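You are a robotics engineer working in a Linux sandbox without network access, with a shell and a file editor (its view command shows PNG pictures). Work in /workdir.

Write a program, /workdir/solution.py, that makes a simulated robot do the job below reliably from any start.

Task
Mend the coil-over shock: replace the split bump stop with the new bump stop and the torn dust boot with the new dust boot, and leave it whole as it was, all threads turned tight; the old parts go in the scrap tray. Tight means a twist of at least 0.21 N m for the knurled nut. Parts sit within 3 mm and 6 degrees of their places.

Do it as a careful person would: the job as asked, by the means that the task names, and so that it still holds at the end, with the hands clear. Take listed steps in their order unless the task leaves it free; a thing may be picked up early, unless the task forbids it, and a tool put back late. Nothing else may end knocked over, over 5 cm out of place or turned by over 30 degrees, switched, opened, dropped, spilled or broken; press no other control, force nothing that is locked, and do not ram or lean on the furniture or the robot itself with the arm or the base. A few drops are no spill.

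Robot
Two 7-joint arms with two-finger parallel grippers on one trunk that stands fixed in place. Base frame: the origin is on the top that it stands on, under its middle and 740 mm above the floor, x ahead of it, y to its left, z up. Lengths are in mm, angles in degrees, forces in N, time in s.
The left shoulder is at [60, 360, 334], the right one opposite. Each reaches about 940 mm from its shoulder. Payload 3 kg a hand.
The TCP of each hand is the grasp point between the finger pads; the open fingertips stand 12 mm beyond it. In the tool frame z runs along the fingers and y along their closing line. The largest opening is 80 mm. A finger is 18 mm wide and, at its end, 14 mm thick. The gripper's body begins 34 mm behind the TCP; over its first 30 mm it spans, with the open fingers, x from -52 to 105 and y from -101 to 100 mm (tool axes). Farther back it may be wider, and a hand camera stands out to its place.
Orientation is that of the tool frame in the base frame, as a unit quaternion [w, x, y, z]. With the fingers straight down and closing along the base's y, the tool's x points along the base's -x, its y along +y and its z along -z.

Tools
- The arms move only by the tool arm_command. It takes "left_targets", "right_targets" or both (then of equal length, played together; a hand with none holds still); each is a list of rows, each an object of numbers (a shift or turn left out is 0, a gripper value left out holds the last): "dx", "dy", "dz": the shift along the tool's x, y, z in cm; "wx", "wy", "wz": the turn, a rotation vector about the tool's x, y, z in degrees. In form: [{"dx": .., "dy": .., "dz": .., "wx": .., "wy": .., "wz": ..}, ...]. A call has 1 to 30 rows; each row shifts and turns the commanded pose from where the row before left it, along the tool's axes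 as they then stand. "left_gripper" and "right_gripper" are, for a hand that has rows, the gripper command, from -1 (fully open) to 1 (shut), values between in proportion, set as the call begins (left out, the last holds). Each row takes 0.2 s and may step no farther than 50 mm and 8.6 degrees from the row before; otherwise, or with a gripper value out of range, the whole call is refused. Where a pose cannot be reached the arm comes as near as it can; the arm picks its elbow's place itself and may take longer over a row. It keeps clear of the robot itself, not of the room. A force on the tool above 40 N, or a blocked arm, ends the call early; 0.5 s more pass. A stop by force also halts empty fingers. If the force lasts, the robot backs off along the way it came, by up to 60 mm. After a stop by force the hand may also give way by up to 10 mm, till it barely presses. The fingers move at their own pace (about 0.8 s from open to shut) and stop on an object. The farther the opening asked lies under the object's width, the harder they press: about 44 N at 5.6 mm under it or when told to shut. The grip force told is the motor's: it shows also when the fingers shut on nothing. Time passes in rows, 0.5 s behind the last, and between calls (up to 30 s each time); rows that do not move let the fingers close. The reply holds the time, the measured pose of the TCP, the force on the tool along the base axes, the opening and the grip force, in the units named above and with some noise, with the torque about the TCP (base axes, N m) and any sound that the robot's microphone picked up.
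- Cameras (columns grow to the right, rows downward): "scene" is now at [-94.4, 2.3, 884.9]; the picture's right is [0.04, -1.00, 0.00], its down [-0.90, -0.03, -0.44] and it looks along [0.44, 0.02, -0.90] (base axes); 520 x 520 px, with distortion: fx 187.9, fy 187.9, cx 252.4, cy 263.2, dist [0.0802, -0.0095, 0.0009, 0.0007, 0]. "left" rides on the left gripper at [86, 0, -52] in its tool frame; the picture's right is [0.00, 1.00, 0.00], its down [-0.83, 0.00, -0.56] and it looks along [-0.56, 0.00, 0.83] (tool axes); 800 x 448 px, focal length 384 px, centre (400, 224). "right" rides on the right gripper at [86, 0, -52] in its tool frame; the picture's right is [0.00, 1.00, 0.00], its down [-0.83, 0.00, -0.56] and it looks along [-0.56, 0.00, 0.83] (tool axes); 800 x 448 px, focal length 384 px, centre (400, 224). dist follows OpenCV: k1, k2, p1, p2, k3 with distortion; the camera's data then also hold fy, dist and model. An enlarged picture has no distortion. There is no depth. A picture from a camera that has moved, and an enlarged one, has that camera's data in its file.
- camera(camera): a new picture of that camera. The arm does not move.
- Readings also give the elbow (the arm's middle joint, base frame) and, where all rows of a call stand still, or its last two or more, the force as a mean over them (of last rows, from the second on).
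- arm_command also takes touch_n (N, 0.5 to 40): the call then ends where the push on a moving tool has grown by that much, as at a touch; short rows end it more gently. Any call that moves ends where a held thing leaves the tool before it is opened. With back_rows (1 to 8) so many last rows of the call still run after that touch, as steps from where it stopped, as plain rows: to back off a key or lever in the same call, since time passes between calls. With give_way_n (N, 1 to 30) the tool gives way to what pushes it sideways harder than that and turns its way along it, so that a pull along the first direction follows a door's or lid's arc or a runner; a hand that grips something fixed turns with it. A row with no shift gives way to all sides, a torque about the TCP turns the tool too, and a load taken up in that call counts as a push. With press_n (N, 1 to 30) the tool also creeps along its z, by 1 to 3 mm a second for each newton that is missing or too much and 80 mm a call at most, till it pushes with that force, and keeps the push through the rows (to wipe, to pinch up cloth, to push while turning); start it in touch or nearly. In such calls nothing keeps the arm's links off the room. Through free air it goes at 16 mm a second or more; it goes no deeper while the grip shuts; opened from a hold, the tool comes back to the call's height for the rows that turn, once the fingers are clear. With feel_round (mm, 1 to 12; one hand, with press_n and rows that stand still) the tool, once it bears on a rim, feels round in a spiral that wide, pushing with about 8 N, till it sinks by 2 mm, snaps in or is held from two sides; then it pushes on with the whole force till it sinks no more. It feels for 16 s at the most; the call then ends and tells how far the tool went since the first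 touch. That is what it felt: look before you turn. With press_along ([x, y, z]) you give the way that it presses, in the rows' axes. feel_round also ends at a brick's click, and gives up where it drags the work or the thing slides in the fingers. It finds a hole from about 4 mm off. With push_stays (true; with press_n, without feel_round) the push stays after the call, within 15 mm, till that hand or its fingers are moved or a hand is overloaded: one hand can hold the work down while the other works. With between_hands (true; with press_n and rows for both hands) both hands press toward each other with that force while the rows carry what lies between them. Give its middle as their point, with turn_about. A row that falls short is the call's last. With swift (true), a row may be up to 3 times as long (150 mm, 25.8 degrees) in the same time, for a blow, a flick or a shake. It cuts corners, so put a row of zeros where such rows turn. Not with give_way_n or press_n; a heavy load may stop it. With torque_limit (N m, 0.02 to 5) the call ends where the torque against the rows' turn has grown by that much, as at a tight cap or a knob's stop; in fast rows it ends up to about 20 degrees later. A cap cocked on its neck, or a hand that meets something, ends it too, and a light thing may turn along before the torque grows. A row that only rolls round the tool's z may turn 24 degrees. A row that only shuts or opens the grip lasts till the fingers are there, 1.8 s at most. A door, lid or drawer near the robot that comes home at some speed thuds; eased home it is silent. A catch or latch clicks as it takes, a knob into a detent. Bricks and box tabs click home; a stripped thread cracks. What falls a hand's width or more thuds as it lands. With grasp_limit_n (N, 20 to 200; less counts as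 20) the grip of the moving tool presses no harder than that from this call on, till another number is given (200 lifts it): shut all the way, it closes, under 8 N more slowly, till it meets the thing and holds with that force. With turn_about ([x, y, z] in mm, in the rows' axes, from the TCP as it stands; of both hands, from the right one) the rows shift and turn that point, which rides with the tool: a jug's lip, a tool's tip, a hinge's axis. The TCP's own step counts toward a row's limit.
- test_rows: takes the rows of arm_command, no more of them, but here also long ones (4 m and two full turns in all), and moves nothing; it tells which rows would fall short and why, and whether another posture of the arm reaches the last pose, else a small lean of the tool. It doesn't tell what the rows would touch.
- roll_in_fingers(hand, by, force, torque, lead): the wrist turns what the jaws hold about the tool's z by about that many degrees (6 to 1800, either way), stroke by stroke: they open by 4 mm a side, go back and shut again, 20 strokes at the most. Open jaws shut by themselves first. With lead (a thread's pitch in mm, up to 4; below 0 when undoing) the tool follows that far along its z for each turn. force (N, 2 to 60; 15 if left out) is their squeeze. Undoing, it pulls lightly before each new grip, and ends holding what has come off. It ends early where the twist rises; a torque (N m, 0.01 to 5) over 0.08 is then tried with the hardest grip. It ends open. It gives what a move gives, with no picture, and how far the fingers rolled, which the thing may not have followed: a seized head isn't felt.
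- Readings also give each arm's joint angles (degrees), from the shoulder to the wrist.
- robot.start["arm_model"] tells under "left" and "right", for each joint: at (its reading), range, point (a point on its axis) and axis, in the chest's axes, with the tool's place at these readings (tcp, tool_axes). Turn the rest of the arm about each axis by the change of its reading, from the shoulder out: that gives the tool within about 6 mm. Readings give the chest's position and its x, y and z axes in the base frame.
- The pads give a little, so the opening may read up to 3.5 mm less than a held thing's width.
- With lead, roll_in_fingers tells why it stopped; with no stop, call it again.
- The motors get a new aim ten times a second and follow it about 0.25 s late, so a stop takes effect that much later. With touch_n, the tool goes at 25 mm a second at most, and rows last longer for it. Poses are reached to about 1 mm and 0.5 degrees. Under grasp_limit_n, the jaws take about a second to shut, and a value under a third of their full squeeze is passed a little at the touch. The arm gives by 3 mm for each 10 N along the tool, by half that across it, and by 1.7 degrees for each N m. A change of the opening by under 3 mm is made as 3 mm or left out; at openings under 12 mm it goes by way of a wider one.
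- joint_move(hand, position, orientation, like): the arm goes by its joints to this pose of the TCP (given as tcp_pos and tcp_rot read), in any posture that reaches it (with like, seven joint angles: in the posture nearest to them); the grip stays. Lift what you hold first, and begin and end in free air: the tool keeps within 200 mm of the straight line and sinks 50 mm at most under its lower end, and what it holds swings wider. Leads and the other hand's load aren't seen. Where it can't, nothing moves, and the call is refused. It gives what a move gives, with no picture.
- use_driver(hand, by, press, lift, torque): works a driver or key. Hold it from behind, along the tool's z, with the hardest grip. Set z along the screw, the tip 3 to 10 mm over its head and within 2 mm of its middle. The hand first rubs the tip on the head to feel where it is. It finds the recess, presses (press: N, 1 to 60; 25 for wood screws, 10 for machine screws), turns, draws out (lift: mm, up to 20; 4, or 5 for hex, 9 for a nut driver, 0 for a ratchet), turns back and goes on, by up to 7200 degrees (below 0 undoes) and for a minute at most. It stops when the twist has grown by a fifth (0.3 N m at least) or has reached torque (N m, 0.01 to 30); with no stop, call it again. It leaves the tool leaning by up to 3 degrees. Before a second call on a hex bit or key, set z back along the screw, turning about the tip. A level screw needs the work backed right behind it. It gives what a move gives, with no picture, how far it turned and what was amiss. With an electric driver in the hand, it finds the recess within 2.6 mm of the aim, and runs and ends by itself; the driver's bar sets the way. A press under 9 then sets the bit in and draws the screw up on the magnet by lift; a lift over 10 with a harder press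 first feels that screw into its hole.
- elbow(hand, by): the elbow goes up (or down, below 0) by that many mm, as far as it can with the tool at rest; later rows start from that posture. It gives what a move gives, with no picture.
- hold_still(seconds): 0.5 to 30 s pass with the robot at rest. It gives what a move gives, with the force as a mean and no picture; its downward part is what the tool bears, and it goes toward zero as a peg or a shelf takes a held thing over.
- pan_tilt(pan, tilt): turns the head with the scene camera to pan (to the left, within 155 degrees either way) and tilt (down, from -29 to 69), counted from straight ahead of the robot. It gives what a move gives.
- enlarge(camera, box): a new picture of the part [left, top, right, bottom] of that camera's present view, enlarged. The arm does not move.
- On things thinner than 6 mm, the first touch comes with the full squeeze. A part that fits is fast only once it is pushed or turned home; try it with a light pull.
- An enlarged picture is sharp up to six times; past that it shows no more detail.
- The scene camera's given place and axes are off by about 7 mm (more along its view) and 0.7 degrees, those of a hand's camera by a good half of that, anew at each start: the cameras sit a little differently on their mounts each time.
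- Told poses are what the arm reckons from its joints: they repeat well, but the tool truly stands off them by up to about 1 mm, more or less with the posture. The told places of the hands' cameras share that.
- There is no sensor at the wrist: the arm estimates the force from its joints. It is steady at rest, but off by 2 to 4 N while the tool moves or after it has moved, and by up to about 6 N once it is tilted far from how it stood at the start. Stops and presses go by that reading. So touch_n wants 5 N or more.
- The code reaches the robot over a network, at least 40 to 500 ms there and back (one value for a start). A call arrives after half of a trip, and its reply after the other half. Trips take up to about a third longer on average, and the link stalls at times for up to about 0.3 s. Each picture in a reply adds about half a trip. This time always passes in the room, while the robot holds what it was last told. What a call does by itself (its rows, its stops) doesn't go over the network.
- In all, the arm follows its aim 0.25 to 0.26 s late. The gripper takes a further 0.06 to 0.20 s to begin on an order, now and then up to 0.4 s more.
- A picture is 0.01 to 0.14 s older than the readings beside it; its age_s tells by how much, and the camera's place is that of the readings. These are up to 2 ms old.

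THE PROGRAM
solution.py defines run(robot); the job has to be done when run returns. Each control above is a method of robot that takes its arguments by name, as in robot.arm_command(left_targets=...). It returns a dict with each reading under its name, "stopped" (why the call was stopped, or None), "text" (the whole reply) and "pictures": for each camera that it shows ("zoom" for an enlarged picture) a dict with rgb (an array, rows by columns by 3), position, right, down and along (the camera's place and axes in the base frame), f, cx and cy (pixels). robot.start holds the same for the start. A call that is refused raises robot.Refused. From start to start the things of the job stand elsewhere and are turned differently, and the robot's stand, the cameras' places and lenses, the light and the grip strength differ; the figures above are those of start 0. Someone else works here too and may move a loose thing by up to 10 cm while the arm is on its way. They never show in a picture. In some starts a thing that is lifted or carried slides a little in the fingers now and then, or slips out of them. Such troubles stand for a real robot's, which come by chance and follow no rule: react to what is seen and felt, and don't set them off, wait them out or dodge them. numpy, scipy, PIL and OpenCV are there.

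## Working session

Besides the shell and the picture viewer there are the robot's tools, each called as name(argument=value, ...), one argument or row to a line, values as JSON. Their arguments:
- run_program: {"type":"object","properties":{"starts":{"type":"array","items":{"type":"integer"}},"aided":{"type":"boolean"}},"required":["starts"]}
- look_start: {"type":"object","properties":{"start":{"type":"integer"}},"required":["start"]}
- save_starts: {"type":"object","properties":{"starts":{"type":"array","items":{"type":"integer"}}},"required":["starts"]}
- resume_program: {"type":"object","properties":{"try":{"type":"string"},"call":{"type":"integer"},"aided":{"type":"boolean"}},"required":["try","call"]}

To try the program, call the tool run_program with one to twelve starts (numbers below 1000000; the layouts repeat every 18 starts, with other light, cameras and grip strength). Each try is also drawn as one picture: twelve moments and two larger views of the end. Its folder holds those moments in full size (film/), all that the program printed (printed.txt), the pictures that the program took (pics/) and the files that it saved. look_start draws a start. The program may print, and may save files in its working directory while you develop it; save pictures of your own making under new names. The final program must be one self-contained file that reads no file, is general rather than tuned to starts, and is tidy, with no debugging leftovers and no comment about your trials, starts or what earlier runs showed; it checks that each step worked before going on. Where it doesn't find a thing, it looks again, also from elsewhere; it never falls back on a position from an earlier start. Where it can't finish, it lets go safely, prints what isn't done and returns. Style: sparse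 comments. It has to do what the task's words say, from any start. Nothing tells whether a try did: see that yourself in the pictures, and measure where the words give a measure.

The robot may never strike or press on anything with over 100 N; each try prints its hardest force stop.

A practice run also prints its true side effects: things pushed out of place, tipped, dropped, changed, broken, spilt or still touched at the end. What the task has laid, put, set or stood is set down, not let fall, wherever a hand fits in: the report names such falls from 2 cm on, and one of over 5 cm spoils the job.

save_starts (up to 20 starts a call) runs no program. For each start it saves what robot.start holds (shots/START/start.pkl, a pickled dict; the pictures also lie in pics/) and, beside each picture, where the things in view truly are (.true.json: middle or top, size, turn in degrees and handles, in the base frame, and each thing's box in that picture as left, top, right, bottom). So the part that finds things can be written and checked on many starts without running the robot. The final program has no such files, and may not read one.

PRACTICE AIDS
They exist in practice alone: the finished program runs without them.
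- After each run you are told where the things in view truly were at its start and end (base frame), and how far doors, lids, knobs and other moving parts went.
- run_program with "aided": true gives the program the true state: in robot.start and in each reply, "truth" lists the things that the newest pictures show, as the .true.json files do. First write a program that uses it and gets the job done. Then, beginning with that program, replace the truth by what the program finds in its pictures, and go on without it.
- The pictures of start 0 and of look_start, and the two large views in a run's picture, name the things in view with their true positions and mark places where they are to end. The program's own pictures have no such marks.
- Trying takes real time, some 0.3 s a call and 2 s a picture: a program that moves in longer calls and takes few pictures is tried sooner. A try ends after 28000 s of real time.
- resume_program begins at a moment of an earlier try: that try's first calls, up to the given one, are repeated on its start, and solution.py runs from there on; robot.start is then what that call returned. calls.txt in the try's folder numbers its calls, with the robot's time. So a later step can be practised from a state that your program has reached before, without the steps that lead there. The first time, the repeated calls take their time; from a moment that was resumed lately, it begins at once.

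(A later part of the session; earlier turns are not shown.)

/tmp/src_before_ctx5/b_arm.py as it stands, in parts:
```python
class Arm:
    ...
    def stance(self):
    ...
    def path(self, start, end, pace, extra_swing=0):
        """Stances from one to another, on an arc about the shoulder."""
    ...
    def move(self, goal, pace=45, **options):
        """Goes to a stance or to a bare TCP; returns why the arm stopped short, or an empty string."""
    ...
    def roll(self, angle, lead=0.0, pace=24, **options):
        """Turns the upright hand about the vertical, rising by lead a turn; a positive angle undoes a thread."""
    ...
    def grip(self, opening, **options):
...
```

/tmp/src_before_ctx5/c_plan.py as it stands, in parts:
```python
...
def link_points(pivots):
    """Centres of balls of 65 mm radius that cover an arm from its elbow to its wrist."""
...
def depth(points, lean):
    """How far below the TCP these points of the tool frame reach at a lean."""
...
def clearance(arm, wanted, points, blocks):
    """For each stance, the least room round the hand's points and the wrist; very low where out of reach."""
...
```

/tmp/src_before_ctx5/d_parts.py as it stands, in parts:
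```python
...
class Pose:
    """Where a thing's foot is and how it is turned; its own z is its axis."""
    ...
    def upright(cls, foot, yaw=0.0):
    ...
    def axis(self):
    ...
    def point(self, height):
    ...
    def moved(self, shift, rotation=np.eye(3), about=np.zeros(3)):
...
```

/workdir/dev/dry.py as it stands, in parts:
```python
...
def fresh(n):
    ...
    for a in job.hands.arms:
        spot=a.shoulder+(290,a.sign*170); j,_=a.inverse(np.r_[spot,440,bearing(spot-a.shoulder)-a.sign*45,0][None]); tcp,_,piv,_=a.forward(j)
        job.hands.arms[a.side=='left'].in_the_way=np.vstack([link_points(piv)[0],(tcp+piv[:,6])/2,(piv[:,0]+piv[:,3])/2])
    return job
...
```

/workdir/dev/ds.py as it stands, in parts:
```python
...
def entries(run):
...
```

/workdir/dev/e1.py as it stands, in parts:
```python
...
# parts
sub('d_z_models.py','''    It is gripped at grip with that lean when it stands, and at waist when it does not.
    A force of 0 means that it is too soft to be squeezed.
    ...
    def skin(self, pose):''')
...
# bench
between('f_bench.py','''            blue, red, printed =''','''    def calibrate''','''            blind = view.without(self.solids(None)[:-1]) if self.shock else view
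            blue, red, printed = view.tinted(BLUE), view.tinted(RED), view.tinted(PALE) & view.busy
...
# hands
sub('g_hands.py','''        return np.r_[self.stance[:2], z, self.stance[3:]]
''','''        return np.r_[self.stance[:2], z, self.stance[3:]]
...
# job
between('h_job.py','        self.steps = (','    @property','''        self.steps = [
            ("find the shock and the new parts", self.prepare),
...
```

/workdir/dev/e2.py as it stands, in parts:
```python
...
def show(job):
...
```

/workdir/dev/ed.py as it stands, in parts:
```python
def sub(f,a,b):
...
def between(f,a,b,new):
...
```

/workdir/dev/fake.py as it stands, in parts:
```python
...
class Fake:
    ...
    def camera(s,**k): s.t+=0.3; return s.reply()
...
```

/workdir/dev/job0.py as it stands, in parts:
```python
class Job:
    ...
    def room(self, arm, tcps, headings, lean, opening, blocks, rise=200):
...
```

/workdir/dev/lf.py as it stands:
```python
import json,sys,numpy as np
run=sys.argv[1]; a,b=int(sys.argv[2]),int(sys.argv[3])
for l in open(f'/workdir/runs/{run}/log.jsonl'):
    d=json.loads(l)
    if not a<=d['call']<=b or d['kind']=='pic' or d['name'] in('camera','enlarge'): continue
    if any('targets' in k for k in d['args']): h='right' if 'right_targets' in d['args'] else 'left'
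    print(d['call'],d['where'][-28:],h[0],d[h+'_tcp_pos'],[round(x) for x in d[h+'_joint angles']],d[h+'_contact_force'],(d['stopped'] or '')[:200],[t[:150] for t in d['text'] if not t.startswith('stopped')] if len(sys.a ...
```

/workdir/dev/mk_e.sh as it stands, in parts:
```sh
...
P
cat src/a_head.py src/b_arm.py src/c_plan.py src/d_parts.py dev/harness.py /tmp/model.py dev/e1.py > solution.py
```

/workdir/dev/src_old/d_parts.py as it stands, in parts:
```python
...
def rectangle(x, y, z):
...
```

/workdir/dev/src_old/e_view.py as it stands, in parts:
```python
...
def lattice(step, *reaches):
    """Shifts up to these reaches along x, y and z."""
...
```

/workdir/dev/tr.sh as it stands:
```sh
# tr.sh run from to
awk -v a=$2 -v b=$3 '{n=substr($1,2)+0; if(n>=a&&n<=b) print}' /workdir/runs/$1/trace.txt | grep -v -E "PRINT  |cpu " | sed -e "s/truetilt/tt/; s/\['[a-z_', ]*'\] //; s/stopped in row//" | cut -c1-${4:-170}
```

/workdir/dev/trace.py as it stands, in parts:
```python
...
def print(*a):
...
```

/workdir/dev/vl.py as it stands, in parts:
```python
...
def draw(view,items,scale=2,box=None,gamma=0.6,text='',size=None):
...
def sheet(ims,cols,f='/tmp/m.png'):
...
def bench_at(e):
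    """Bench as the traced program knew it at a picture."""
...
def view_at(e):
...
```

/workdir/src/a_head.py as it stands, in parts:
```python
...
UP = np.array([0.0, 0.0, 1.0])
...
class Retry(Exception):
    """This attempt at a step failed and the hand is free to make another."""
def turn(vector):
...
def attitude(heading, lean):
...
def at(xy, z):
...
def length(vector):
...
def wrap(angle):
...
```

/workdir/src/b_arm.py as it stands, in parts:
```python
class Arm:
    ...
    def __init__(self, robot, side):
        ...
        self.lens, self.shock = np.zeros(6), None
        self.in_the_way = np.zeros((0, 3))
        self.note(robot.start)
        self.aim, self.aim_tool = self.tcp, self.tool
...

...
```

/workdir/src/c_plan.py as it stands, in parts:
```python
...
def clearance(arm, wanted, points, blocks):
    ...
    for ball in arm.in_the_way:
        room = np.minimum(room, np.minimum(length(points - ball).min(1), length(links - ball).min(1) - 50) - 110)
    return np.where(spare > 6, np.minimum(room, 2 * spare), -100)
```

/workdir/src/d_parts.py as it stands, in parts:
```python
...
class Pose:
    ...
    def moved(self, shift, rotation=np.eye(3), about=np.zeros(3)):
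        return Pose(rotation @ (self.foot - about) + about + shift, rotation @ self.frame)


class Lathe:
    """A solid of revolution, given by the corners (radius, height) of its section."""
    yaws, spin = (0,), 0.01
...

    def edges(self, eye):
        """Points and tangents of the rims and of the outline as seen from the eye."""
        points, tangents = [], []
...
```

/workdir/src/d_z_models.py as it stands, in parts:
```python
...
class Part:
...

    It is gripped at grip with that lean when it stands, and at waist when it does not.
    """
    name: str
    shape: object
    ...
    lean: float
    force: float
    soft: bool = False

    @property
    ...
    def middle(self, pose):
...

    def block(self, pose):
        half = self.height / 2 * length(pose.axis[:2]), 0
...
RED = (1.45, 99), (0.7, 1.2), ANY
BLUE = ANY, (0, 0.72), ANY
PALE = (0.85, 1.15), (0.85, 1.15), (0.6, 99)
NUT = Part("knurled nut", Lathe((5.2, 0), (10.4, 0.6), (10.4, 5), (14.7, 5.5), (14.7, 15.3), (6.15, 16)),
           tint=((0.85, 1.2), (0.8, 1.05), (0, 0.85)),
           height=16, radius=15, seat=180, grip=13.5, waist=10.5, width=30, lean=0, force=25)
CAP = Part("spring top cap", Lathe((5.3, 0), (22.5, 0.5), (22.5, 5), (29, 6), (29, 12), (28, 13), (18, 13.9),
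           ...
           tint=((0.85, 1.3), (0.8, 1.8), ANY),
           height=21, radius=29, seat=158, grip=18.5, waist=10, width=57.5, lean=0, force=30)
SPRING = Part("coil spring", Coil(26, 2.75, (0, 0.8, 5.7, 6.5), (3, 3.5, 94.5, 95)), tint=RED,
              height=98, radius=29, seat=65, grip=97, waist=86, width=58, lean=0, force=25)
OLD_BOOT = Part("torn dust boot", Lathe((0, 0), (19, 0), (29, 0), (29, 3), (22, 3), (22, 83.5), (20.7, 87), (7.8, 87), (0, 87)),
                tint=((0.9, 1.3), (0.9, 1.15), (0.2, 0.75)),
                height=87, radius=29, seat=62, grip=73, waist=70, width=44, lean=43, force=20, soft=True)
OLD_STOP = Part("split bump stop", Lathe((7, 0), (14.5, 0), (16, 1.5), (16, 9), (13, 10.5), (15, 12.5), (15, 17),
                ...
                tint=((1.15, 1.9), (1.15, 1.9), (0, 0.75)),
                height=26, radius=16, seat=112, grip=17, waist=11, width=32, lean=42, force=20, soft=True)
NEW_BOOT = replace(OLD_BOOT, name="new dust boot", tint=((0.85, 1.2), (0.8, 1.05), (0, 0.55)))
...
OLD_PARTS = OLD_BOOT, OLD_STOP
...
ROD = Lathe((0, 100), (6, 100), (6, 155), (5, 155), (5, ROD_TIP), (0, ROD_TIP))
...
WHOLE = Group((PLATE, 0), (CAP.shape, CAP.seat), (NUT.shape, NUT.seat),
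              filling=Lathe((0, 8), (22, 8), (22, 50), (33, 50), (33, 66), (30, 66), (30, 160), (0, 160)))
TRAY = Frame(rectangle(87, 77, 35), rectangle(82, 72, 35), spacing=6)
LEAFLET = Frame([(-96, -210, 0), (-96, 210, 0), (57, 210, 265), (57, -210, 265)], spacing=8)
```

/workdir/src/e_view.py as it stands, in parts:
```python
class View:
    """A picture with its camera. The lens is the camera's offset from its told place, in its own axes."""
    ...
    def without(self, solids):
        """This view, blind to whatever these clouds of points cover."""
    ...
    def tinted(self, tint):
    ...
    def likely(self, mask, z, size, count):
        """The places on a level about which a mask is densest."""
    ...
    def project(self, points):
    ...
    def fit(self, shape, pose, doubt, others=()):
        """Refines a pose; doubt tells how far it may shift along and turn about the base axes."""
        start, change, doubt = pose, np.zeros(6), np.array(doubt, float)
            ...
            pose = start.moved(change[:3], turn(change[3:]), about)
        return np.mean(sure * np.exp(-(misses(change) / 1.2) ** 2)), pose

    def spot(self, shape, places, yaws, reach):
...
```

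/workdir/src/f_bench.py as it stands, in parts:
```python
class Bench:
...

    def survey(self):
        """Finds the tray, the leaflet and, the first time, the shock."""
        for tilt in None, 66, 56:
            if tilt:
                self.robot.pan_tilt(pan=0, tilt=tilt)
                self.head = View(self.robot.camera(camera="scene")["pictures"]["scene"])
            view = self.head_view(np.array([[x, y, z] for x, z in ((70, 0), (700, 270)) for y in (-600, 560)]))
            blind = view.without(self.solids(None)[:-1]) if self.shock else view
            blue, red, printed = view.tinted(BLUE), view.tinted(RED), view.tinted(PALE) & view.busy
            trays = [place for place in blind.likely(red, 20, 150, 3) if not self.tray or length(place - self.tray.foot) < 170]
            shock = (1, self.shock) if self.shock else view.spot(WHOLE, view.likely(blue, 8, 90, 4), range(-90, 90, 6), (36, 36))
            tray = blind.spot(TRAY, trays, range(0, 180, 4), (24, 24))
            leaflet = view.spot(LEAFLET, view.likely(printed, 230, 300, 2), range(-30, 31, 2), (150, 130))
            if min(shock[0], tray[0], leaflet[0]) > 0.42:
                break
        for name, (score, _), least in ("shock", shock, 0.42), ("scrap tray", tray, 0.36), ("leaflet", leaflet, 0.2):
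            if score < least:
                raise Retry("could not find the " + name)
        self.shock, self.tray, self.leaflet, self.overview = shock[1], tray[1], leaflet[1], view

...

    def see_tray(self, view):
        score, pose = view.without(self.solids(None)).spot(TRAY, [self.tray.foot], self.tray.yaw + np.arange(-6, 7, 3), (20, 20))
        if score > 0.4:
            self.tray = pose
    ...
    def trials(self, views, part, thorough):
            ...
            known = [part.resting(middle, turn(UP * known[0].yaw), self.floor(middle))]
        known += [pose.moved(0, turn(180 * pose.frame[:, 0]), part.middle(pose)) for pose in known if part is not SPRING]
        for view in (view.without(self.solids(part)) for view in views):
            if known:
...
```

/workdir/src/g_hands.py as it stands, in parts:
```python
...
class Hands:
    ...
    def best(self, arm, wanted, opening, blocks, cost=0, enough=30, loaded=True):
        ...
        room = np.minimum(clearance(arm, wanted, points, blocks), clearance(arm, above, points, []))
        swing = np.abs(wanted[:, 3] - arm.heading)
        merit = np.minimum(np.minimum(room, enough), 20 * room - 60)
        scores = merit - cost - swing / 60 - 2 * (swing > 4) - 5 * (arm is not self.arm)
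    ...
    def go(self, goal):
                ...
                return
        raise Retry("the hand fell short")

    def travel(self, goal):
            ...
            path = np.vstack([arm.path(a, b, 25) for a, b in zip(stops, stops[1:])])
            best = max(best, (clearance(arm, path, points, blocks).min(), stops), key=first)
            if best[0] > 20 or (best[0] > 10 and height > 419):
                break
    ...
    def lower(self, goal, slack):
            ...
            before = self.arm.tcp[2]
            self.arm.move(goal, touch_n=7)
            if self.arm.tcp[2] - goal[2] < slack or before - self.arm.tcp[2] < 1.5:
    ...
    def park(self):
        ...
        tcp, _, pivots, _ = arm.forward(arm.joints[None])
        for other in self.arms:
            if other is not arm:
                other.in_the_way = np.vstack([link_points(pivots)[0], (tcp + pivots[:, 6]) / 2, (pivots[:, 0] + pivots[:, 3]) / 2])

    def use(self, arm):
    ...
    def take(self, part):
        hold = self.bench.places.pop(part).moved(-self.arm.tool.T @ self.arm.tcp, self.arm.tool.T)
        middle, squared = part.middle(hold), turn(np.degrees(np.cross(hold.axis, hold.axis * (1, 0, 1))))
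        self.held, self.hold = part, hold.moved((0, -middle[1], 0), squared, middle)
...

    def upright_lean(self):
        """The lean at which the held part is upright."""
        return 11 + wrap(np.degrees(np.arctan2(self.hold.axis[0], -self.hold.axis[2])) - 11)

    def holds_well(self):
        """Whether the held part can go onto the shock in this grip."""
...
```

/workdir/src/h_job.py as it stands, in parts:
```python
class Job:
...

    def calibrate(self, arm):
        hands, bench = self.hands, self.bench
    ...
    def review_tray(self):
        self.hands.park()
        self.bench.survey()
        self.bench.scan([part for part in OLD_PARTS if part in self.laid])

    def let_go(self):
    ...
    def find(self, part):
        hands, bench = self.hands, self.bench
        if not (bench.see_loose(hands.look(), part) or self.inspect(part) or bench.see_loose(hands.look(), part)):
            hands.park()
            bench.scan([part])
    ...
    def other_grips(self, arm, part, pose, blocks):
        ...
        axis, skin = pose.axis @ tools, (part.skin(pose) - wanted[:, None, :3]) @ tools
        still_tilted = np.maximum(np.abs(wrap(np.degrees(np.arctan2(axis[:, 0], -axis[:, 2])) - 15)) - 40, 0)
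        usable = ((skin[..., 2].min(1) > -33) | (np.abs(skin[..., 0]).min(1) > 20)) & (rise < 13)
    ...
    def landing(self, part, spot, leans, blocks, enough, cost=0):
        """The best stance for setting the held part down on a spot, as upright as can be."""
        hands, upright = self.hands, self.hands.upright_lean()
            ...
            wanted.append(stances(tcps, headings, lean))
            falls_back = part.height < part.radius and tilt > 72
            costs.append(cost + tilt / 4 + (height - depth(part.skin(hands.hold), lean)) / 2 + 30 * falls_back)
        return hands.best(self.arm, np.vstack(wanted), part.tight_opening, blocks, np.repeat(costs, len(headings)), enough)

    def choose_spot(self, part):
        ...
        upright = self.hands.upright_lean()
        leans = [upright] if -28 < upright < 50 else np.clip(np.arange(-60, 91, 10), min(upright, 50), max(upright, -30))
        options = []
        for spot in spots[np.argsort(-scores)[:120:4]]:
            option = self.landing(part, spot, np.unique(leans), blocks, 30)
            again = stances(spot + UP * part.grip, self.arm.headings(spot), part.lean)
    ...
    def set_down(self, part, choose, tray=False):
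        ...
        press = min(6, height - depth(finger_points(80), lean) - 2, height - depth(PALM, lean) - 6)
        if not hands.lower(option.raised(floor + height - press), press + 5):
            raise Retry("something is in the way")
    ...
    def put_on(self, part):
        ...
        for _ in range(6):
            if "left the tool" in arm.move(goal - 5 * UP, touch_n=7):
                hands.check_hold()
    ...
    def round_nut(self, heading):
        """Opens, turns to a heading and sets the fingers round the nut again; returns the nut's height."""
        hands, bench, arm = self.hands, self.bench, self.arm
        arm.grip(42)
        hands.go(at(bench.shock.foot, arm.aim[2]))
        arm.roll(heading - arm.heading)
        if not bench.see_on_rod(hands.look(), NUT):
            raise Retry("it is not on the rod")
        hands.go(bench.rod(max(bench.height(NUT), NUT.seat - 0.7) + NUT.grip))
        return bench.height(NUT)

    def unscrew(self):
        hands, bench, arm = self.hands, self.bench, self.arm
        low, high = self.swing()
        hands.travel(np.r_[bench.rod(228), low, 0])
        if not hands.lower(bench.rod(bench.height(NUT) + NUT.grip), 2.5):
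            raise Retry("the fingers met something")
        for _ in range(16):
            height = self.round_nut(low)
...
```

```bash
cd /workdir; sh dev/tr.sh 034_start26 124 140 220; python3 dev/lf.py 034_start26 126 137; python3 dev/lg.py 034_start26 131 133 | cut -c1-600; echo; sh dev/tr.sh 034_start30 318 345 220;  python3 dev/lf.py 034_start30 326 337; sh dev/tr.sh 034_start30 395 470 220
```

```text
[124 223s]   hold spring top cap w 56.7 [-0.01, 0.72, 8.44] lean 0.09 at [330.0, -1.0, 215.4] tilt 0 err [0.0, 0.0, 0.4] tt 0
[124 223s] set_down spring top cap
[124 223s]   choose_grip new dust boot left [373.15, -145.78, 72.97, -143.23, 43.0] room 47.93 open 66
[124 223s]   choose_grip new bump stop left [422.18, -293.3, 19.0, -180.99, 42.0] room 15.47 open 54
[124 223s]   choose_grip knurled nut left [181.23, -1.49, 13.5, -141.45, 0.0] room 34.2 open 52
[124 223s]   choose_spot spring top cap left [194.85, -134.57, 18.95, -144.71, 0.09] room 43.63 open 68.5
[128 229s]   hold spring top cap w 56.7 [0.37, 0.29, 7.95] lean 0.08 at [195.2, -134.9, 120.7] tilt 0 err [0.2, 0.1, 0.7] tt 0
[129 229s]   see knurled nut 0.72 OK at [181.4, -0.9, 8.0] tilt 0 err [0.4, 0.1, 0.0] tt 0
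[131 231s]   hold spring top cap w 56.7 [0.35, 0.31, 8.11] lean 0.04 at [195.4, -134.1, 32.4] tilt 0 err [0.4, -0.1, 0.4] tt 0
[132 234s] stop:  1 (left hand): the force on the tool passed its limit a | set_aside/set_down/lower/move
[135 236s]   see spring top cap 0.65 OK at [195.7, -134.5, 10.5] tilt 0 err [0.7, -0.5, -0.5] tt 0
[135 236s] ===== take off the coil spring
[135 236s] take_off coil spring
[136 238s] inspect coil spring
[139 241s]   see coil spring 0.52 OK at [330.1, -0.3, 114.2] tilt 0 err [0.1, -0.3, 0.2] tt 0
126 side/set_down/travel/go/move l [194.7, -135.1, 233.2] [41, 2, 34, 132, -2, 46, -68] [0.5, 1.3, -1.0]  
127 side/set_down/travel/go/move l [194.7, -134.9, 128.6] [43, 16, 30, 135, -16, 32, -59] [-0.2, 0.6, 0.8]  
130 set_aside/set_down/go/move l [194.9, -134.0, 40.5] [50, 29, 22, 132, -28, 23, -50] [-0.1, -0.1, -1.3]  
132 et_aside/set_down/lower/move l [195.4, -134.2, 19.2] [51, 32, 19, 131, -30, 21, -48] [-1.0, 2.5, -0.6] stopped in row 1 (left hand): the force on the tool passed its limit at 72 N (the readings are from after the stop); the commanded pose is now the measured one 
133 _aside/set_down/release/grip l [195.3, -134.1, 19.0] [51, 32, 19, 131, -30, 21, -48] [-0.9, 2.3, -0.9]  
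134 set_aside/set_down/go/move l [194.1, -134.0, 107.8] [43, 19, 30, 135, -20, 30, -56] [1.6, 1.9, -2.4]  
136 take_off/grip l [193.9, -134.2, 107.4] [43, 19, 30, 134, -20, 30, -56] [1.3, 1.9, -2.2]  
137 e_off/inspect/travel/go/move l [194.1, -134.8, 165.6] [39, 11, 35, 134, -11, 37, -62] [-1.7, 2.7, -1.4]  
      pic set_aside/set_down/check_hold
132 233.8 arm_ {'targets': 1, 'touch_n': 7} [195.4, -134.2, 19.2] [-1.0, 2.5, -0.6] 56.7 stopped in row 1 (left hand): the force on the tool passed its limit a []
133 235.0 arm_ {'targets': 1, 'gripper': -0.71} [195.3, -134.1, 19.0] [-0.9, 2.3, -0.9] 68.9  []

[318 546s]   see spring top cap 0.67 OK at [271.3, -213.4, 10.8] tilt 0 err [1.3, 0.6, -0.2] tt 0
[318 546s]   choose_grip spring top cap left [271.31, -213.37, 18.76, -44.76, 0.0] room 58.43 open 79.5
[322 552s]   hold spring top cap w 56.2 [-0.21, 1.15, 7.49] lean -0.43 at [272.2, -212.2, 11.6] tilt 0 err [1.2, 0.8, 0.6] tt 0
[324 555s]   hold spring top cap w 56.2 [-0.32, 0.84, 8.1] lean -0.35 at [272.1, -212.7, 35.9] tilt 0 err [1.1, 0.3, 0.9] tt 0
[324 555s] put_on spring top cap
[327 560s]   hold spring top cap w 56.2 [-0.27, 1.52, 7.57] lean -0.44 at [331.8, 101.6, 226.3] tilt 1 err [0.8, 0.6, 0.3] tt 1
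[329 561s]   hold spring top cap w 56.2 [-0.23, 1.22, 7.75] lean -0.3 at [331.1, 100.7, 207.9] tilt 1 err [1.1, 0.7, 0.9] tt 1
[331 566s] stop:  1 (left hand): the force on the tool passed its limit a | put_on/move
[333 569s] inspect spring top cap
[335 570s]   see spring top cap 0.67 OK at [331.0, 100.9, 169.0] tilt 0 err [1.0, 0.9, 0.0] tt 0
[335 570s] ===== screw the knurled nut tight
[335 570s] pick_up knurled nut
[335 570s]   choose_grip knurled nut left [183.71, -95.17, 13.49, -59.78, 0.0] room 31.82 open 52
[338 575s]   see knurled nut 0.7 OK at [184.0, -95.7, 8.0] tilt 0 err [1.0, 0.3, 0.0] tt 0
[338 575s]   choose_grip knurled nut left [184.02, -95.68, 13.51, -59.76, 0.0] room 32.1 open 52
[340 579s]   see knurled nut 0.57 OK at [184.5, -96.1, 8.0] tilt 0 err [1.5, -0.1, 0.0] tt 0
[340 579s]   choose_grip knurled nut left [184.48, -96.09, 13.51, -59.72, 0.0] room 32.5 open 52
[344 584s]   hold knurled nut w 30.0 [-1.25, 1.02, 5.58] lean 0.42 at [186.2, -96.1, 7.9] tilt 0 err [2.2, -1.1, -0.1] tt 0
326 ut_on/line_up/travel/go/move l [330.5, 100.8, 233.9] [5, -28, 40, 157, 25, 48, -23] [-1.3, -1.5, -3.8]  
328 put_on/line_up/go/move l [330.0, 100.1, 215.6] [5, -25, 42, 158, 24, 44, -22] [0.5, -0.7, -1.6]  
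330 put_on/line_up/go/move l [330.2, 99.9, 213.5] [5, -25, 42, 158, 24, 44, -22] [0.2, -0.3, -1.1]  
331 put_on/move l [329.9, 100.6, 177.3] [3, -18, 45, 159, 22, 36, -21] [-0.2, 1.7, -1.0] stopped in row 1 (left hand): the force on the tool passed its limit at 40 N (the readings are from after the stop); the commanded pose is now the measured one 
332 put_on/release/grip l [330.0, 100.6, 177.4] [3, -18, 45, 159, 22, 36, -21] [-0.3, 1.7, -0.3]  
333 put_on/lift/move l [329.3, 100.3, 225.1] [6, -26, 40, 157, 24, 46, -22] [-0.5, 0.9, -1.9]  
334 ut_on/inspect/travel/go/move l [331.2, 101.0, 228.6] [5, -27, 41, 157, 24, 47, -18] [-0.5, -0.8, -1.7]  
336 pick_up/grip l [331.1, 101.0, 228.5] [5, -27, 41, 157, 24, 47, -18] [-0.5, -0.7, -1.7]  
337 pick_up/travel/go/move l [183.5, -95.8, 214.8] [5, -8, 70, 141, 11, 43, 7] [-1.2, 2.3, -1.5]  
[400 671s]   see knurled nut 0.44 OK at [331.1, 101.0, 193.5] tilt 0 err [1.1, 1.0, 0.5] tt 0
[403 678s] stop:  7 (left hand): the torque grew by the amount asked; the | screw_on/tighten/roll
[407 682s]   see knurled nut 0.44 OK at [331.1, 101.1, 193.1] tilt 0 err [1.1, 1.1, 1.1] tt 0
[414 695s]   see knurled nut 0.18 NO at [331.1, 101.0, 190.5] tilt 0 err [1.1, 1.0, -0.5] tt 0
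[414 695s] PRINT Trying again to screw the knurled nut tight: it is not on the rod
[416 699s] ===== screw the knurled nut tight
[416 699s] find knurled nut
[417 699s]   see knurled nut 0.48 OK at [359.8, 311.8, 13.5] tilt 41 err [29.8, 211.8, -177.5] tt 0
[417 699s] pick_up knurled nut
[417 699s]   choose_grip knurled nut left [360.29, 313.38, 15.39, 74.9, 2.0] room 1.4 open 52
[421 710s]   see knurled nut 0.4 OK at [348.7, 318.1, 15.1] tilt 66 err [18.7, 218.1, -175.9] tt 0
[421 710s]   see torn dust boot 0.7 OK at [425.0, 432.6, 47.6] tilt 0 err [1.0, 1.6, -0.4] tt 0
[421 710s]   see split bump stop 0.61 OK at [373.5, 344.7, 17.0] tilt 0 err [1.5, 0.7, 0.0] tt 0
[421 710s]   choose_grip knurled nut left [349.31, 320.34, 16.07, -104.65, 23.0] room 0.93 open 52
[425 726s]   see knurled nut 0.03 NO at [357.9, 322.6, 15.1] tilt 106 err [27.9, 222.6, -175.9] tt 0
[425 726s] PRINT Trying again to screw the knurled nut tight: it is not where it was
[427 729s] ===== screw the knurled nut tight
[427 729s] find knurled nut
[428 729s]   see knurled nut 0.3 NO at [524.6, 217.4, 13.1] tilt 61 err [194.6, 117.4, -177.9] tt 0
[428 729s] inspect knurled nut
[432 740s]   see knurled nut 0.55 OK at [331.0, 101.0, 191.8] tilt 0 err [1.0, 1.0, 0.8] tt 0
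[432 740s] take_off knurled nut
[433 742s] inspect knurled nut
[434 742s]   see knurled nut 0.54 OK at [331.1, 101.0, 191.7] tilt 0 err [1.1, 1.0, 0.7] tt 0
[434 742s] unscrew 
[442 755s]   see knurled nut 0.41 OK at [331.1, 101.1, 191.8] tilt 0 err [1.1, 1.1, 0.8] tt 0
[449 768s]   see knurled nut 0.45 OK at [331.2, 101.1, 193.2] tilt 0 err [1.2, 1.1, 1.2] tt 0
[456 780s]   see knurled nut 0.45 OK at [331.2, 101.1, 194.3] tilt 0 err [1.2, 1.1, 1.3] tt 0
[465 796s]   see knurled nut 0.43 OK at [331.0, 101.0, 195.5] tilt 0 err [1.0, 1.0, 0.5] tt 0
```

```bash
cd /workdir; grep -ho "passed its limit at [0-9]* N" runs/0[23]*/log.jsonl | sort | uniq -c | sort -k6 -n | tail; cat > /tmp/t.py <<'P'
import sys; sys.path.insert(0,'/workdir/dev')
from pl import *
ims=[]
r='034_start30'
for e in entries(r):
    if e['call'] in (400,407,414,417,421,442):
        v=view_at(e); b=bench_at(e)
        T=e['T'].get('knurled nut')
        items=[(NUT.shape,Pose.upright(at(b.shock.foot,T['centre'][2]-7)))] if T else []
        ims.append(draw(v,items,scale=0.8,box=np.array([0,0,800,448]),text=f"{r} {e['call']}"))
        if e['call']==414:
            print(b.see_on_rod(v,NUT))
            p=items[0][1]; s,p=v.fit(NUT.shape,p,(.5,.5,3,.5,.5,.01),[(ROD,b.shock)]); print(s,v.filled(NUT,p),p.foot, np.median(v.tones[v.hull(NUT.skin(p))],0))
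sheet(ims,2)
P
python3 /tmp/t.py
```

```text
      2 passed its limit at 40 N
      2 passed its limit at 72 N
False
0.4460948411928358 1 [331.09 101.11 183.84] [0.98 0.93 0.31]
```

View /tmp/m.png

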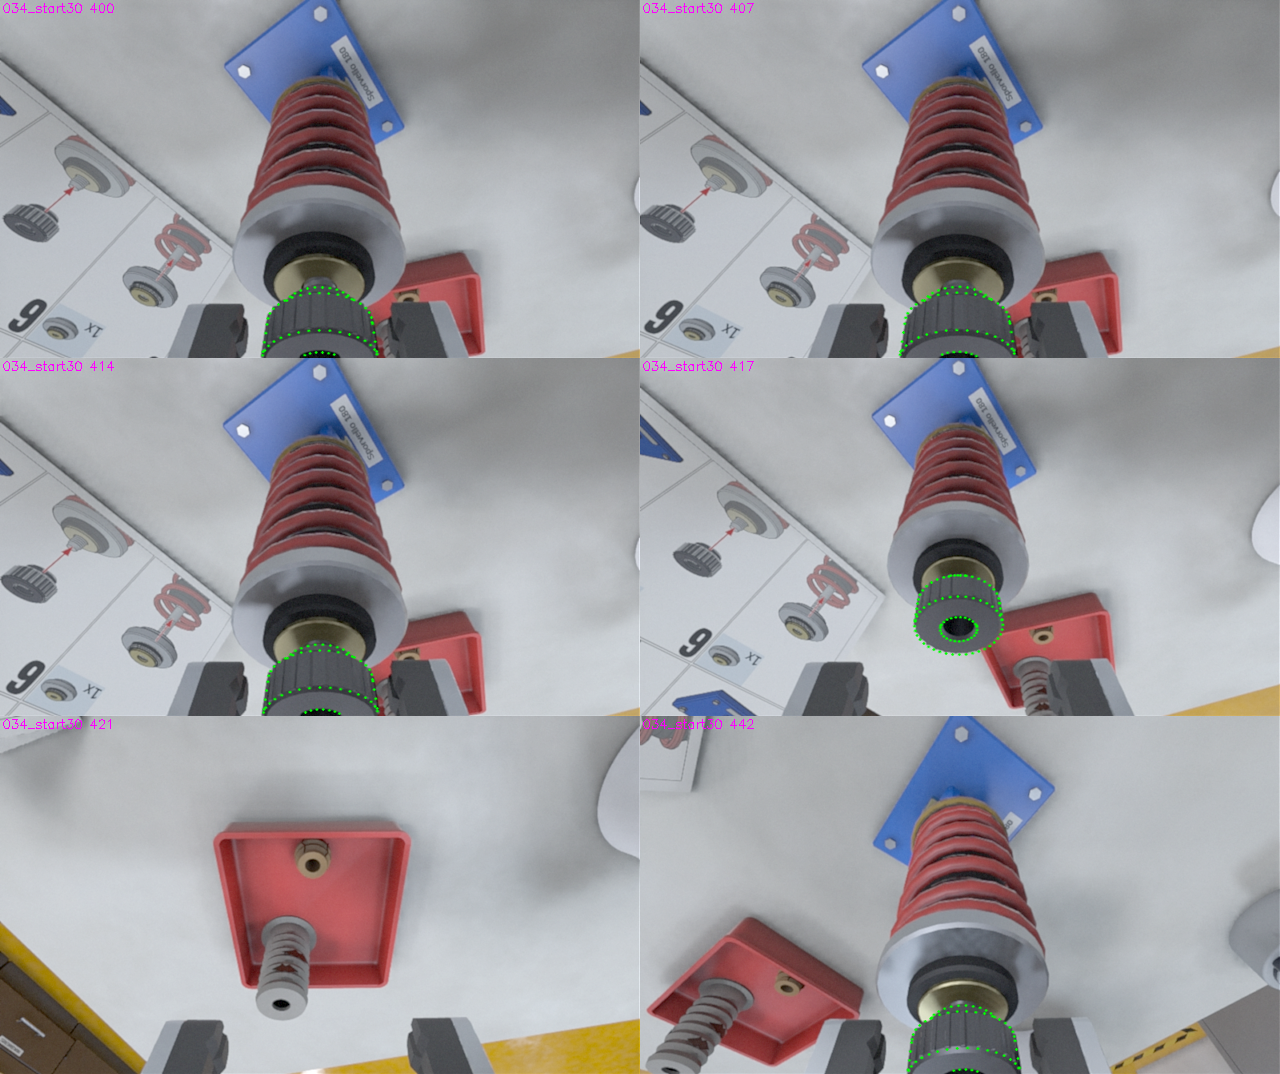

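```bash
cd /workdir; cat > /tmp/t.py <<'P'
import sys; sys.path.insert(0,'/workdir/dev')
from pl import *
ims=[]
r='034_start30'
for e in entries(r):
    if e['call'] in (417,421,428):
        v=view_at(e); b=bench_at(e)
        s,p=b.sight([v],NUT); w=v.without(b.solids(NUT))
        print(e['call'],s,NUT.middle(p),p.tilt,w.filled(NUT,p),w.shows(NUT.skin(p)),len(w.outline(NUT.shape,p)[0]))
        w.rgb=w.rgb*(0.6+0.4*w.open[...,None])
        c=v.project(NUT.middle(p)); ims.append(draw(w,[(NUT.shape,p)],box=np.r_[c-70,c+70],size=440,text=f"{r} {e['call']}"))
sheet(ims,3)
P
python3 /tmp/t.py
```

```text
417 0.4756426200820719 [359.83 311.8   13.51] 41.10191100616906 0.992822966507177 0.7013888888888888 52
421 0.404079889265338 [348.71 318.14  15.05] 65.89518605497135 1 1.0 91
428 0.30030204743116967 [524.59 217.38  13.07] 60.76693710457127 1 0.9791666666666666 78
```

View /tmp/m.png

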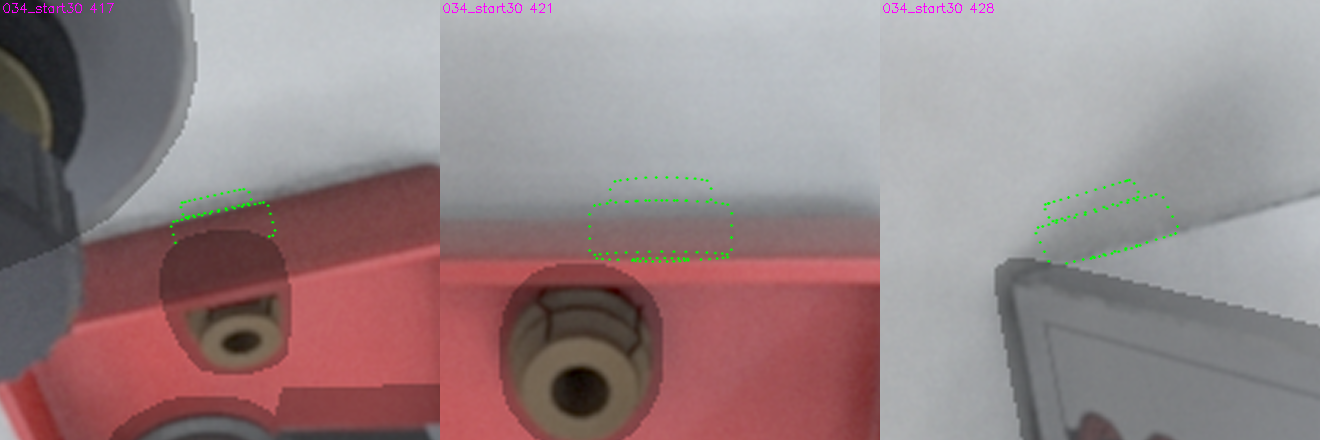

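```bash
cd /workdir/dev; cp -r ../src /tmp/src_before_037; cat > /tmp/e.py <<'P'
import sys; sys.path.insert(0,'/workdir/dev')
from ed import *
# the other arm's shoulder housing, balked stances
sub('c_plan.py',"length(links - ball).min(1) - 50) - 110)","length(links - ball).min(1) - 95) - 110)")
sub('b_arm.py',"        self.in_the_way = np.zeros((0, 3))\n","        self.in_the_way, self.balked = [], []\n")
sub('g_hands.py',"""        for other in self.arms:
            if other is not arm:
                other.in_the_way = np.vstack([link_points(pivots)[0], (tcp + pivots[:, 6]) / 2, (pivots[:, 0] + pivots[:, 3]) / 2])
""","""        housing = pivots[:, 0] + (0, -65 * arm.sign, 10)
        other = self.arms[arm is self.arms[0]]
        other.in_the_way = np.vstack([link_points(pivots)[0], (tcp + pivots[:, 6]) / 2, (pivots[:, 0] + pivots[:, 3]) / 2, housing])
""")
sub('g_hands.py',"""        swing = np.abs(wanted[:, 3] - arm.heading)
""","""        for stance in arm.balked:
            room[(np.abs(wanted - stance)[:, [0, 1, 3]] < (40, 40, 25)).all(1)] = -100
        swing = np.abs(wanted[:, 3] - arm.heading)
""")
sub('g_hands.py',"""        raise Retry("the hand fell short")""","""        self.arm.balked.append(np.r_[goal, self.arm.stance[len(goal):]])
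        raise Retry("the hand fell short")""")
sub('g_hands.py',"""            best = max(best, (clearance(arm, path, points, blocks).min(), stops), key=first)
""","""            room = clearance(arm, path, points, blocks)
            opening_up = np.argmin(np.r_[np.diff(room) > 0, False])
            best = max(best, (room[opening_up:].min(), stops), key=first)
""")
sub('g_hands.py',"self.arm.move(goal, touch_n=7)","self.arm.move(goal, pace=2, touch_n=7)")
sub('h_job.py',"arm.move(goal - 5 * UP, touch_n=7)","arm.move(goal - 5 * UP, pace=2, touch_n=7)")
# score
sub('e_view.py',"""        return np.mean(sure * np.exp(-(misses(change) / 1.2) ** 2)), pose
""","""        shown = sure * np.exp(-(misses(change) / 1.2) ** 2)
        return np.sqrt(abs(np.linalg.det(normals.T * shown @ normals) / np.linalg.det(normals.T @ normals))), pose
""")
sub('e_view.py','''"""Refines a pose; doubt tells how far it may shift along and turn about the base axes."""''',
'''"""Refines a pose, and rates how well its edges of all directions show.

        Doubt tells how far it may shift along and turn about the base axes.
        """''')
# tray
between('f_bench.py',"    def survey(self):","    def calibrate",'''    def survey(self):
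        """Finds the shock, the tray and the leaflet."""
        for tilt in None, 66, 56:
            if tilt:
                self.robot.pan_tilt(pan=0, tilt=tilt)
                self.head = View(self.robot.camera(camera="scene")["pictures"]["scene"])
            view = self.head_view(np.array([[x, y, z] for x, z in ((70, 0), (700, 270)) for y in (-600, 560)]))
            blue, red, printed = view.tinted(BLUE), view.tinted(RED), view.tinted(PALE) & view.busy
            shock = view.spot(WHOLE, view.likely(blue, 8, 90, 4), range(-90, 90, 6), (36, 36))
            tray = view.spot(TRAY, view.likely(red, 20, 150, 3), range(0, 180, 4), (45, 45))
            leaflet = view.spot(LEAFLET, view.likely(printed, 230, 300, 2), range(-30, 31, 2), (150, 130))
            if min(shock[0], tray[0], leaflet[0]) > 0.42:
                break
        for name, (score, _), least in ("shock", shock, 0.42), ("scrap tray", tray, 0.36), ("leaflet", leaflet, 0.2):
            if score < least:
                raise Retry("could not find the " + name)
        self.shock, self.tray, self.leaflet, self.overview = shock[1], tray[1], leaflet[1], view

''')
between('f_bench.py',"    def see_tray(self, view):","        if score > 0.4:",'''    def see_tray(self, view, reach=20):
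        yaws = self.tray.yaw + lattice(3, reach / 3)[:, 0]
        score, pose = view.without(self.solids(None)).spot(TRAY, [self.tray.foot], yaws, (reach, reach))
''')
sub('h_job.py',"""        self.hands.park()
        self.bench.survey()
        self.bench.scan([part for part in OLD_PARTS if part in self.laid])
""","""        bench = self.bench
        self.hands.park()
        bench.see_tray(bench.head_view(bench.tray.foot + rectangle(240, 240, 0)), 110)
        bench.scan([part for part in OLD_PARTS if part in self.laid])
""")
# spring: either end up, screw likeness
sub('d_parts.py','''    def edges(self, eye):
        """Points and tangents of the rims''','''    def likenesses(self, pose):
        """Poses that are easily mistaken for this one."""
        return [pose.flipped(self.corners[:, 1].max())]

    def edges(self, eye):
        """Points and tangents of the rims''')
sub('d_parts.py','''    def edges(self, eye):
        turns = np.arange(0, self.turns[-1], 0.025)''','''    def likenesses(self, pose):
        pitch = (self.heights[2] - self.heights[1]) / (self.turns[2] - self.turns[1])
        angles = range(-200, 201, 40) if pose.tilt > 20 else ()
        return [pose.moved(pose.axis * pitch * angle / 360, turn(pose.axis * angle), pose.foot) for angle in angles if angle]

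    def edges(self, eye):
        turns = np.arange(0, self.turns[-1], 0.025)''')
sub('d_parts.py','''        return Pose(rotation @ (self.foot - about) + about + shift, rotation @ self.frame)
''','''        return Pose(rotation @ (self.foot - about) + about + shift, rotation @ self.frame)

    def flipped(self, height):
        return Pose(self.point(height), self.frame * (-1, 1, -1))
''')
sub('f_bench.py',"""        known += [pose.moved(0, turn(180 * pose.frame[:, 0]), part.middle(pose)) for pose in known if part is not SPRING]
""","""        known += part.shape.likenesses(known[0]) if known else []
""")
sub('d_z_models.py','''    It is gripped at grip with that lean when it stands, and at waist when it does not.
''','''    It is gripped at grip with that lean when it stands, and at waist when it does not.
    Let go at a tilt under tipping, it settles upright.
''')
sub('d_z_models.py',"    force: float\n","    force: float\n    tipping: float\n")
sub('d_z_models.py',"width=30, lean=0, force=25)","width=30, lean=0, force=25, tipping=50)")
sub('d_z_models.py',"lean=0, force=30)","lean=0, force=30, tipping=74)")
sub('d_z_models.py',"width=58, lean=0, force=25)","width=58, lean=0, force=25, tipping=22)")
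sub('d_z_models.py',"lean=43, force=20, soft","lean=43, force=20, tipping=27, soft")
sub('d_z_models.py',"lean=42, force=20, soft","lean=42, force=20, tipping=36, soft")
sub('d_z_models.py','''    def block(self, pose):''','''    def upright_lean(self, axis):
        """The lean that stands it up, given its axis in the tool frame. The spring stands on either end."""
        ends = 2 if self is SPRING else 1
        return 13 + wrap(ends * (np.degrees(np.arctan2(axis[..., 0], -axis[..., 2])) - 13)) / ends

    def block(self, pose):''')
between('g_hands.py',"    def upright_lean(self):","    def holds_well",'''    def upright_lean(self):
        return self.held.upright_lean(self.hold.axis)

''')
sub('g_hands.py',"""        middle, squared = part.middle(hold)""","""        if attitude(0, part.upright_lean(hold.axis))[2] @ hold.axis < 0:
            hold = hold.flipped(part.height)
        middle, squared = part.middle(hold)""")
sub('h_job.py',"np.maximum(np.abs(wrap(np.degrees(np.arctan2(axis[:, 0], -axis[:, 2])) - 15)) - 40, 0)","np.maximum(np.abs(part.upright_lean(axis) - 15) - 40, 0)")
sub('h_job.py',"""            falls_back = part.height < part.radius and tilt > 72
            costs.append(cost + tilt / 4 + (height - depth(part.skin(hands.hold), lean)) / 2 + 30 * falls_back)
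""","""            unsteady = tilt if tilt < part.tipping else 88 + abs(tilt - 90)
            costs.append(cost + unsteady / 4 + (height - depth(part.skin(hands.hold), lean)) / 2)
""")
sub('h_job.py','"""The best stance for setting the held part down on a spot, as upright as can be."""','"""The best stance for setting the held part down on a spot: upright if it can be, else flat on its side."""')
sub('h_job.py',"np.clip(np.arange(-60, 91, 10), min(upright, 50), max(upright, -30))","np.arange(-60, 71, 10)")
sub('h_job.py',"np.unique(leans), blocks, 30)","leans, blocks, 30)")
sub('h_job.py',"press + 5):","press + 9):")
# finding: the rod first when the hand is over it
sub('h_job.py',"""        if not (bench.see_loose(hands.look(), part) or self.inspect(part) or bench.see_loose(hands.look(), part)):
""","""        if length(self.arm.tcp[:2] - bench.shock.foot[:2]) > 40 and bench.see_loose(hands.look(), part):
            return
        if not (self.inspect(part) or bench.see_loose(hands.look(), part)):
""")
# the nut is looked at from higher up
between('h_job.py','''        """Opens, turns to a heading''',"        for _ in range(16):",'''        """Opens, turns to a heading and sets the fingers round the nut again; returns the nut's height."""
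        hands, bench, arm = self.hands, self.bench, self.arm
        arm.grip(NUT.opening)
        hands.go(bench.rod(218))
        arm.roll(heading - arm.heading)
        if not bench.see_on_rod(hands.look(), NUT):
            raise Retry("it is not on the rod")
        if not hands.lower(bench.rod(max(bench.height(NUT), NUT.seat - 0.7) + NUT.grip), 2.5):
            raise Retry("the fingers met something")
        return bench.height(NUT)

    def unscrew(self):
        hands, bench, arm = self.hands, self.bench, self.arm
        low, high = self.swing()
''')
P
python3 /tmp/e.py; sed -i 's/a.shoulder+(290,a.sign\*170); j,_=a.inverse(np.r_\[spot,440/a.shoulder+(490,a.sign*170); j,_=a.inverse(np.r_[spot,480/; s/(piv\[:,0\]+piv\[:,3\])\/2\])/(piv[:,0]+piv[:,3])\/2,piv[:,0]+(0,-65*a.sign,10)])/' dry.py; sed -i 's/lambda s, r, v: TR(.  tray/lambda s, r, v, *a: TR('"'"'  tray/' trace.py; grep -n "tray'" trace.py | cut -c1-150; cat ds.py; cat t_ov.py; time python3 dry.py 0 1 2 3 4 5 6 7 8 9 10 11 12 13 14 15 16 17
```

```text
63:_wrap(Bench, 'see_tray', after=lambda s, r, v, *a: TR('  tray', r, s.tray.foot, float(s.tray.yaw), _S['T'].get('w scrap', {}).get('top'), _S['T'].g
import json,glob,sys,os,numpy as np,cv2
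def load(f):
    d={k:(np.array(v) if isinstance(v,list) else v) for k,v in json.load(open(f[:-4]+'.json')).items()}
    d['rgb']=cv2.imread(f)[:,:,::-1].copy(); d['file']=f; return d
def entries(run):
    run=run if run.startswith('/') else '/workdir/runs/'+run
    E=[d for d in map(json.loads,open(run+'/log.jsonl')) if d['kind']=='pic']
    F=sorted(f for f in glob.glob(run+'/pics/*.png') if not os.path.basename(f).startswith('000'))
    F=sorted(F,key=lambda f:int(os.path.basename(f).split('_')[0]))[-len(E):] if len(F)>len(E) else F
    for e,f in zip(E,F): e['file']=f; e['T']={t['name']:t for t in e.get('truth') or []}
    return E
if __name__=='__main__':
    # ds.py cols scale tagpattern runs...
    import re
    cols,sc,pat=int(sys.argv[1]),float(sys.argv[2]),sys.argv[3]
    S=[e for r in sys.argv[4:] for e in entries(r) if re.search(pat,e['tag'])]
    ims=[cv2.resize(cv2.imread(e['file']),None,fx=sc,fy=sc,interpolation=cv2.INTER_AREA if sc<1 else cv2.INTER_CUBIC) for e in S]
    H=max(i.shape[0] for i in ims);W=max(i.shape[1] for i in ims)
    M=np.zeros((-(-len(ims)//cols)*H,cols*W,3),np.uint8)
    for k,(i,e) in enumerate(zip(ims,S)):
        r,c=divmod(k,cols); M[r*H:r*H+i.shape[0],c*W:c*W+i.shape[1]]=i
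        cv2.putText(M,e['file'].split('/')[-3][-7:]+' '+str(e['call'])+' '+e['tag'],(c*W+3,r*H+12),0,0.4,(0,255,0),1)
    cv2.imwrite('/tmp/m.png',M); print(len(S))
exec(open('/workdir/dev/vl.py').read())
for r in RUNS:
    e,T=next(history(r)); t=time.time(); view=mk(e)
    S=view.spot(WHOLE, view.likely(view.tinted(BLUE), 8, 90, 4), range(-90, 90, 6), (36, 36))
    R=view.spot(TRAY, view.likely(view.tinted(RED), 20, 150, 2), range(0, 180, 4), (24, 24))
    L=view.spot(LEAFLET, view.likely(view.tinted(PALE) & view.busy, 230, 300, 2), range(-30, 31, 2), (150, 130))
    d=S[1].foot[:2]-T['knurled nut']['centre'][:2]
    print(r,'shock',d,'%.1f s%.2f'%(S[1].yaw,S[0]),'tray',R[1].foot[:2]-T['w scrap']['top'][:2]-d,'%.1f s%.2f'%((R[1].yaw-T['w scrap']['yaw']+90)%180-90,R[0]),
      'leaf',L[1].foot[:2]-T['leaflet']['centre'][:2]-d,'%.1f s%.2f'%(L[1].yaw-T['leaflet']['yaw']-90,L[0]),'%.1f'%(time.time()-t))
0 262 [40, 37, 33, 'left', (93, 12, 43), (89, 9, 29), 'right', (72, 12, 43), (71, 11, 29)]
1 309 [28, 38, 66, 'left', (58, 12, 43), (58, 9, 29), 'right', (105, 12, 43), (56, 11, 29)]
2 312 [31, 22, 27, 'left', (71, 12, 43), (69, 11, 29), 'right', (53, 12, 43), (54, 11, 29)]
3 255 [40, 38, 60, 'left', (78, 12, 43), (77, 9, 29), 'right', (75, 12, 43), (75, 9, 29)]
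4 381 [34, 32, 25, 'left', (75, 12, 43), (75, 9, 17), 'right', (99, 12, 43), (98, 11, 29)]
5 294 [41, 26, 31, 'left', (84, 12, 43), (80, 11, 29), 'right', (72, 12, 43), (67, 11, 29)]
6 206 [34, 31, 29, 'left', (71, 12, 43), (88, 2, 29), 'right', (90, 12, 43), (92, 8, 17)]
7 396 [34, 41, 41, 'left', (102, 12, 43), (98, 11, 17), 'right', (99, 12, 43), (86, 11, 29)]
8 307 [34, 41, 37, 'left', (70, 12, 43), (66, 8, 29), 'right', (64, 12, 43), (60, 10, 17)]
9 261 [34, 34, 51, 'left', (121, 12, 43), (120, 11, 29), 'right', (76, 12, 43), (74, 10, 17)]
10 232 [34, 40, 49, 'left', (64, 12, 43), (55, 3, 29), 'right', (59, 12, 43), (61, 3, 29)]
11 292 [28, 34, 28, 'left', (56, 12, 43), (59, 9, 29), 'right', (67, 12, 43), (67, 11, 29)]
12 329 [57, 31, 43, 'left', (66, 12, 43), (62, 8, 29), 'right', (101, 12, 43), (107, 3, 17)]
13 267 [28, 43, 55, 'left', (77, 12, 43), (73, 11, 29), 'right', (62, 12, 43), (59, 11, 29)]
14 351 [31, 29, 67, 'left', (53, 12, 43), (52, 11, 29), 'right', (93, 12, 43), (57, 10, 29)]
15 212 [32, 37, 33, 'left', (94, 12, 43), (88, 11, 29), 'right', (84, 12, 43), (86, 8, 17)]
16 249 [38, 37, 45, 'left', (54, 12, 43), (57, 11, 29), 'right', (50, 12, 43), (48, 10, 29)]
17 285 [34, 31, 29, 'left', (56, 12, 43), (51, 11, 29), 'right', (55, 12, 43), (49, 11, 29)]
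real	5m35.770s
user	5m27.728s
sys	0m6.313s
```

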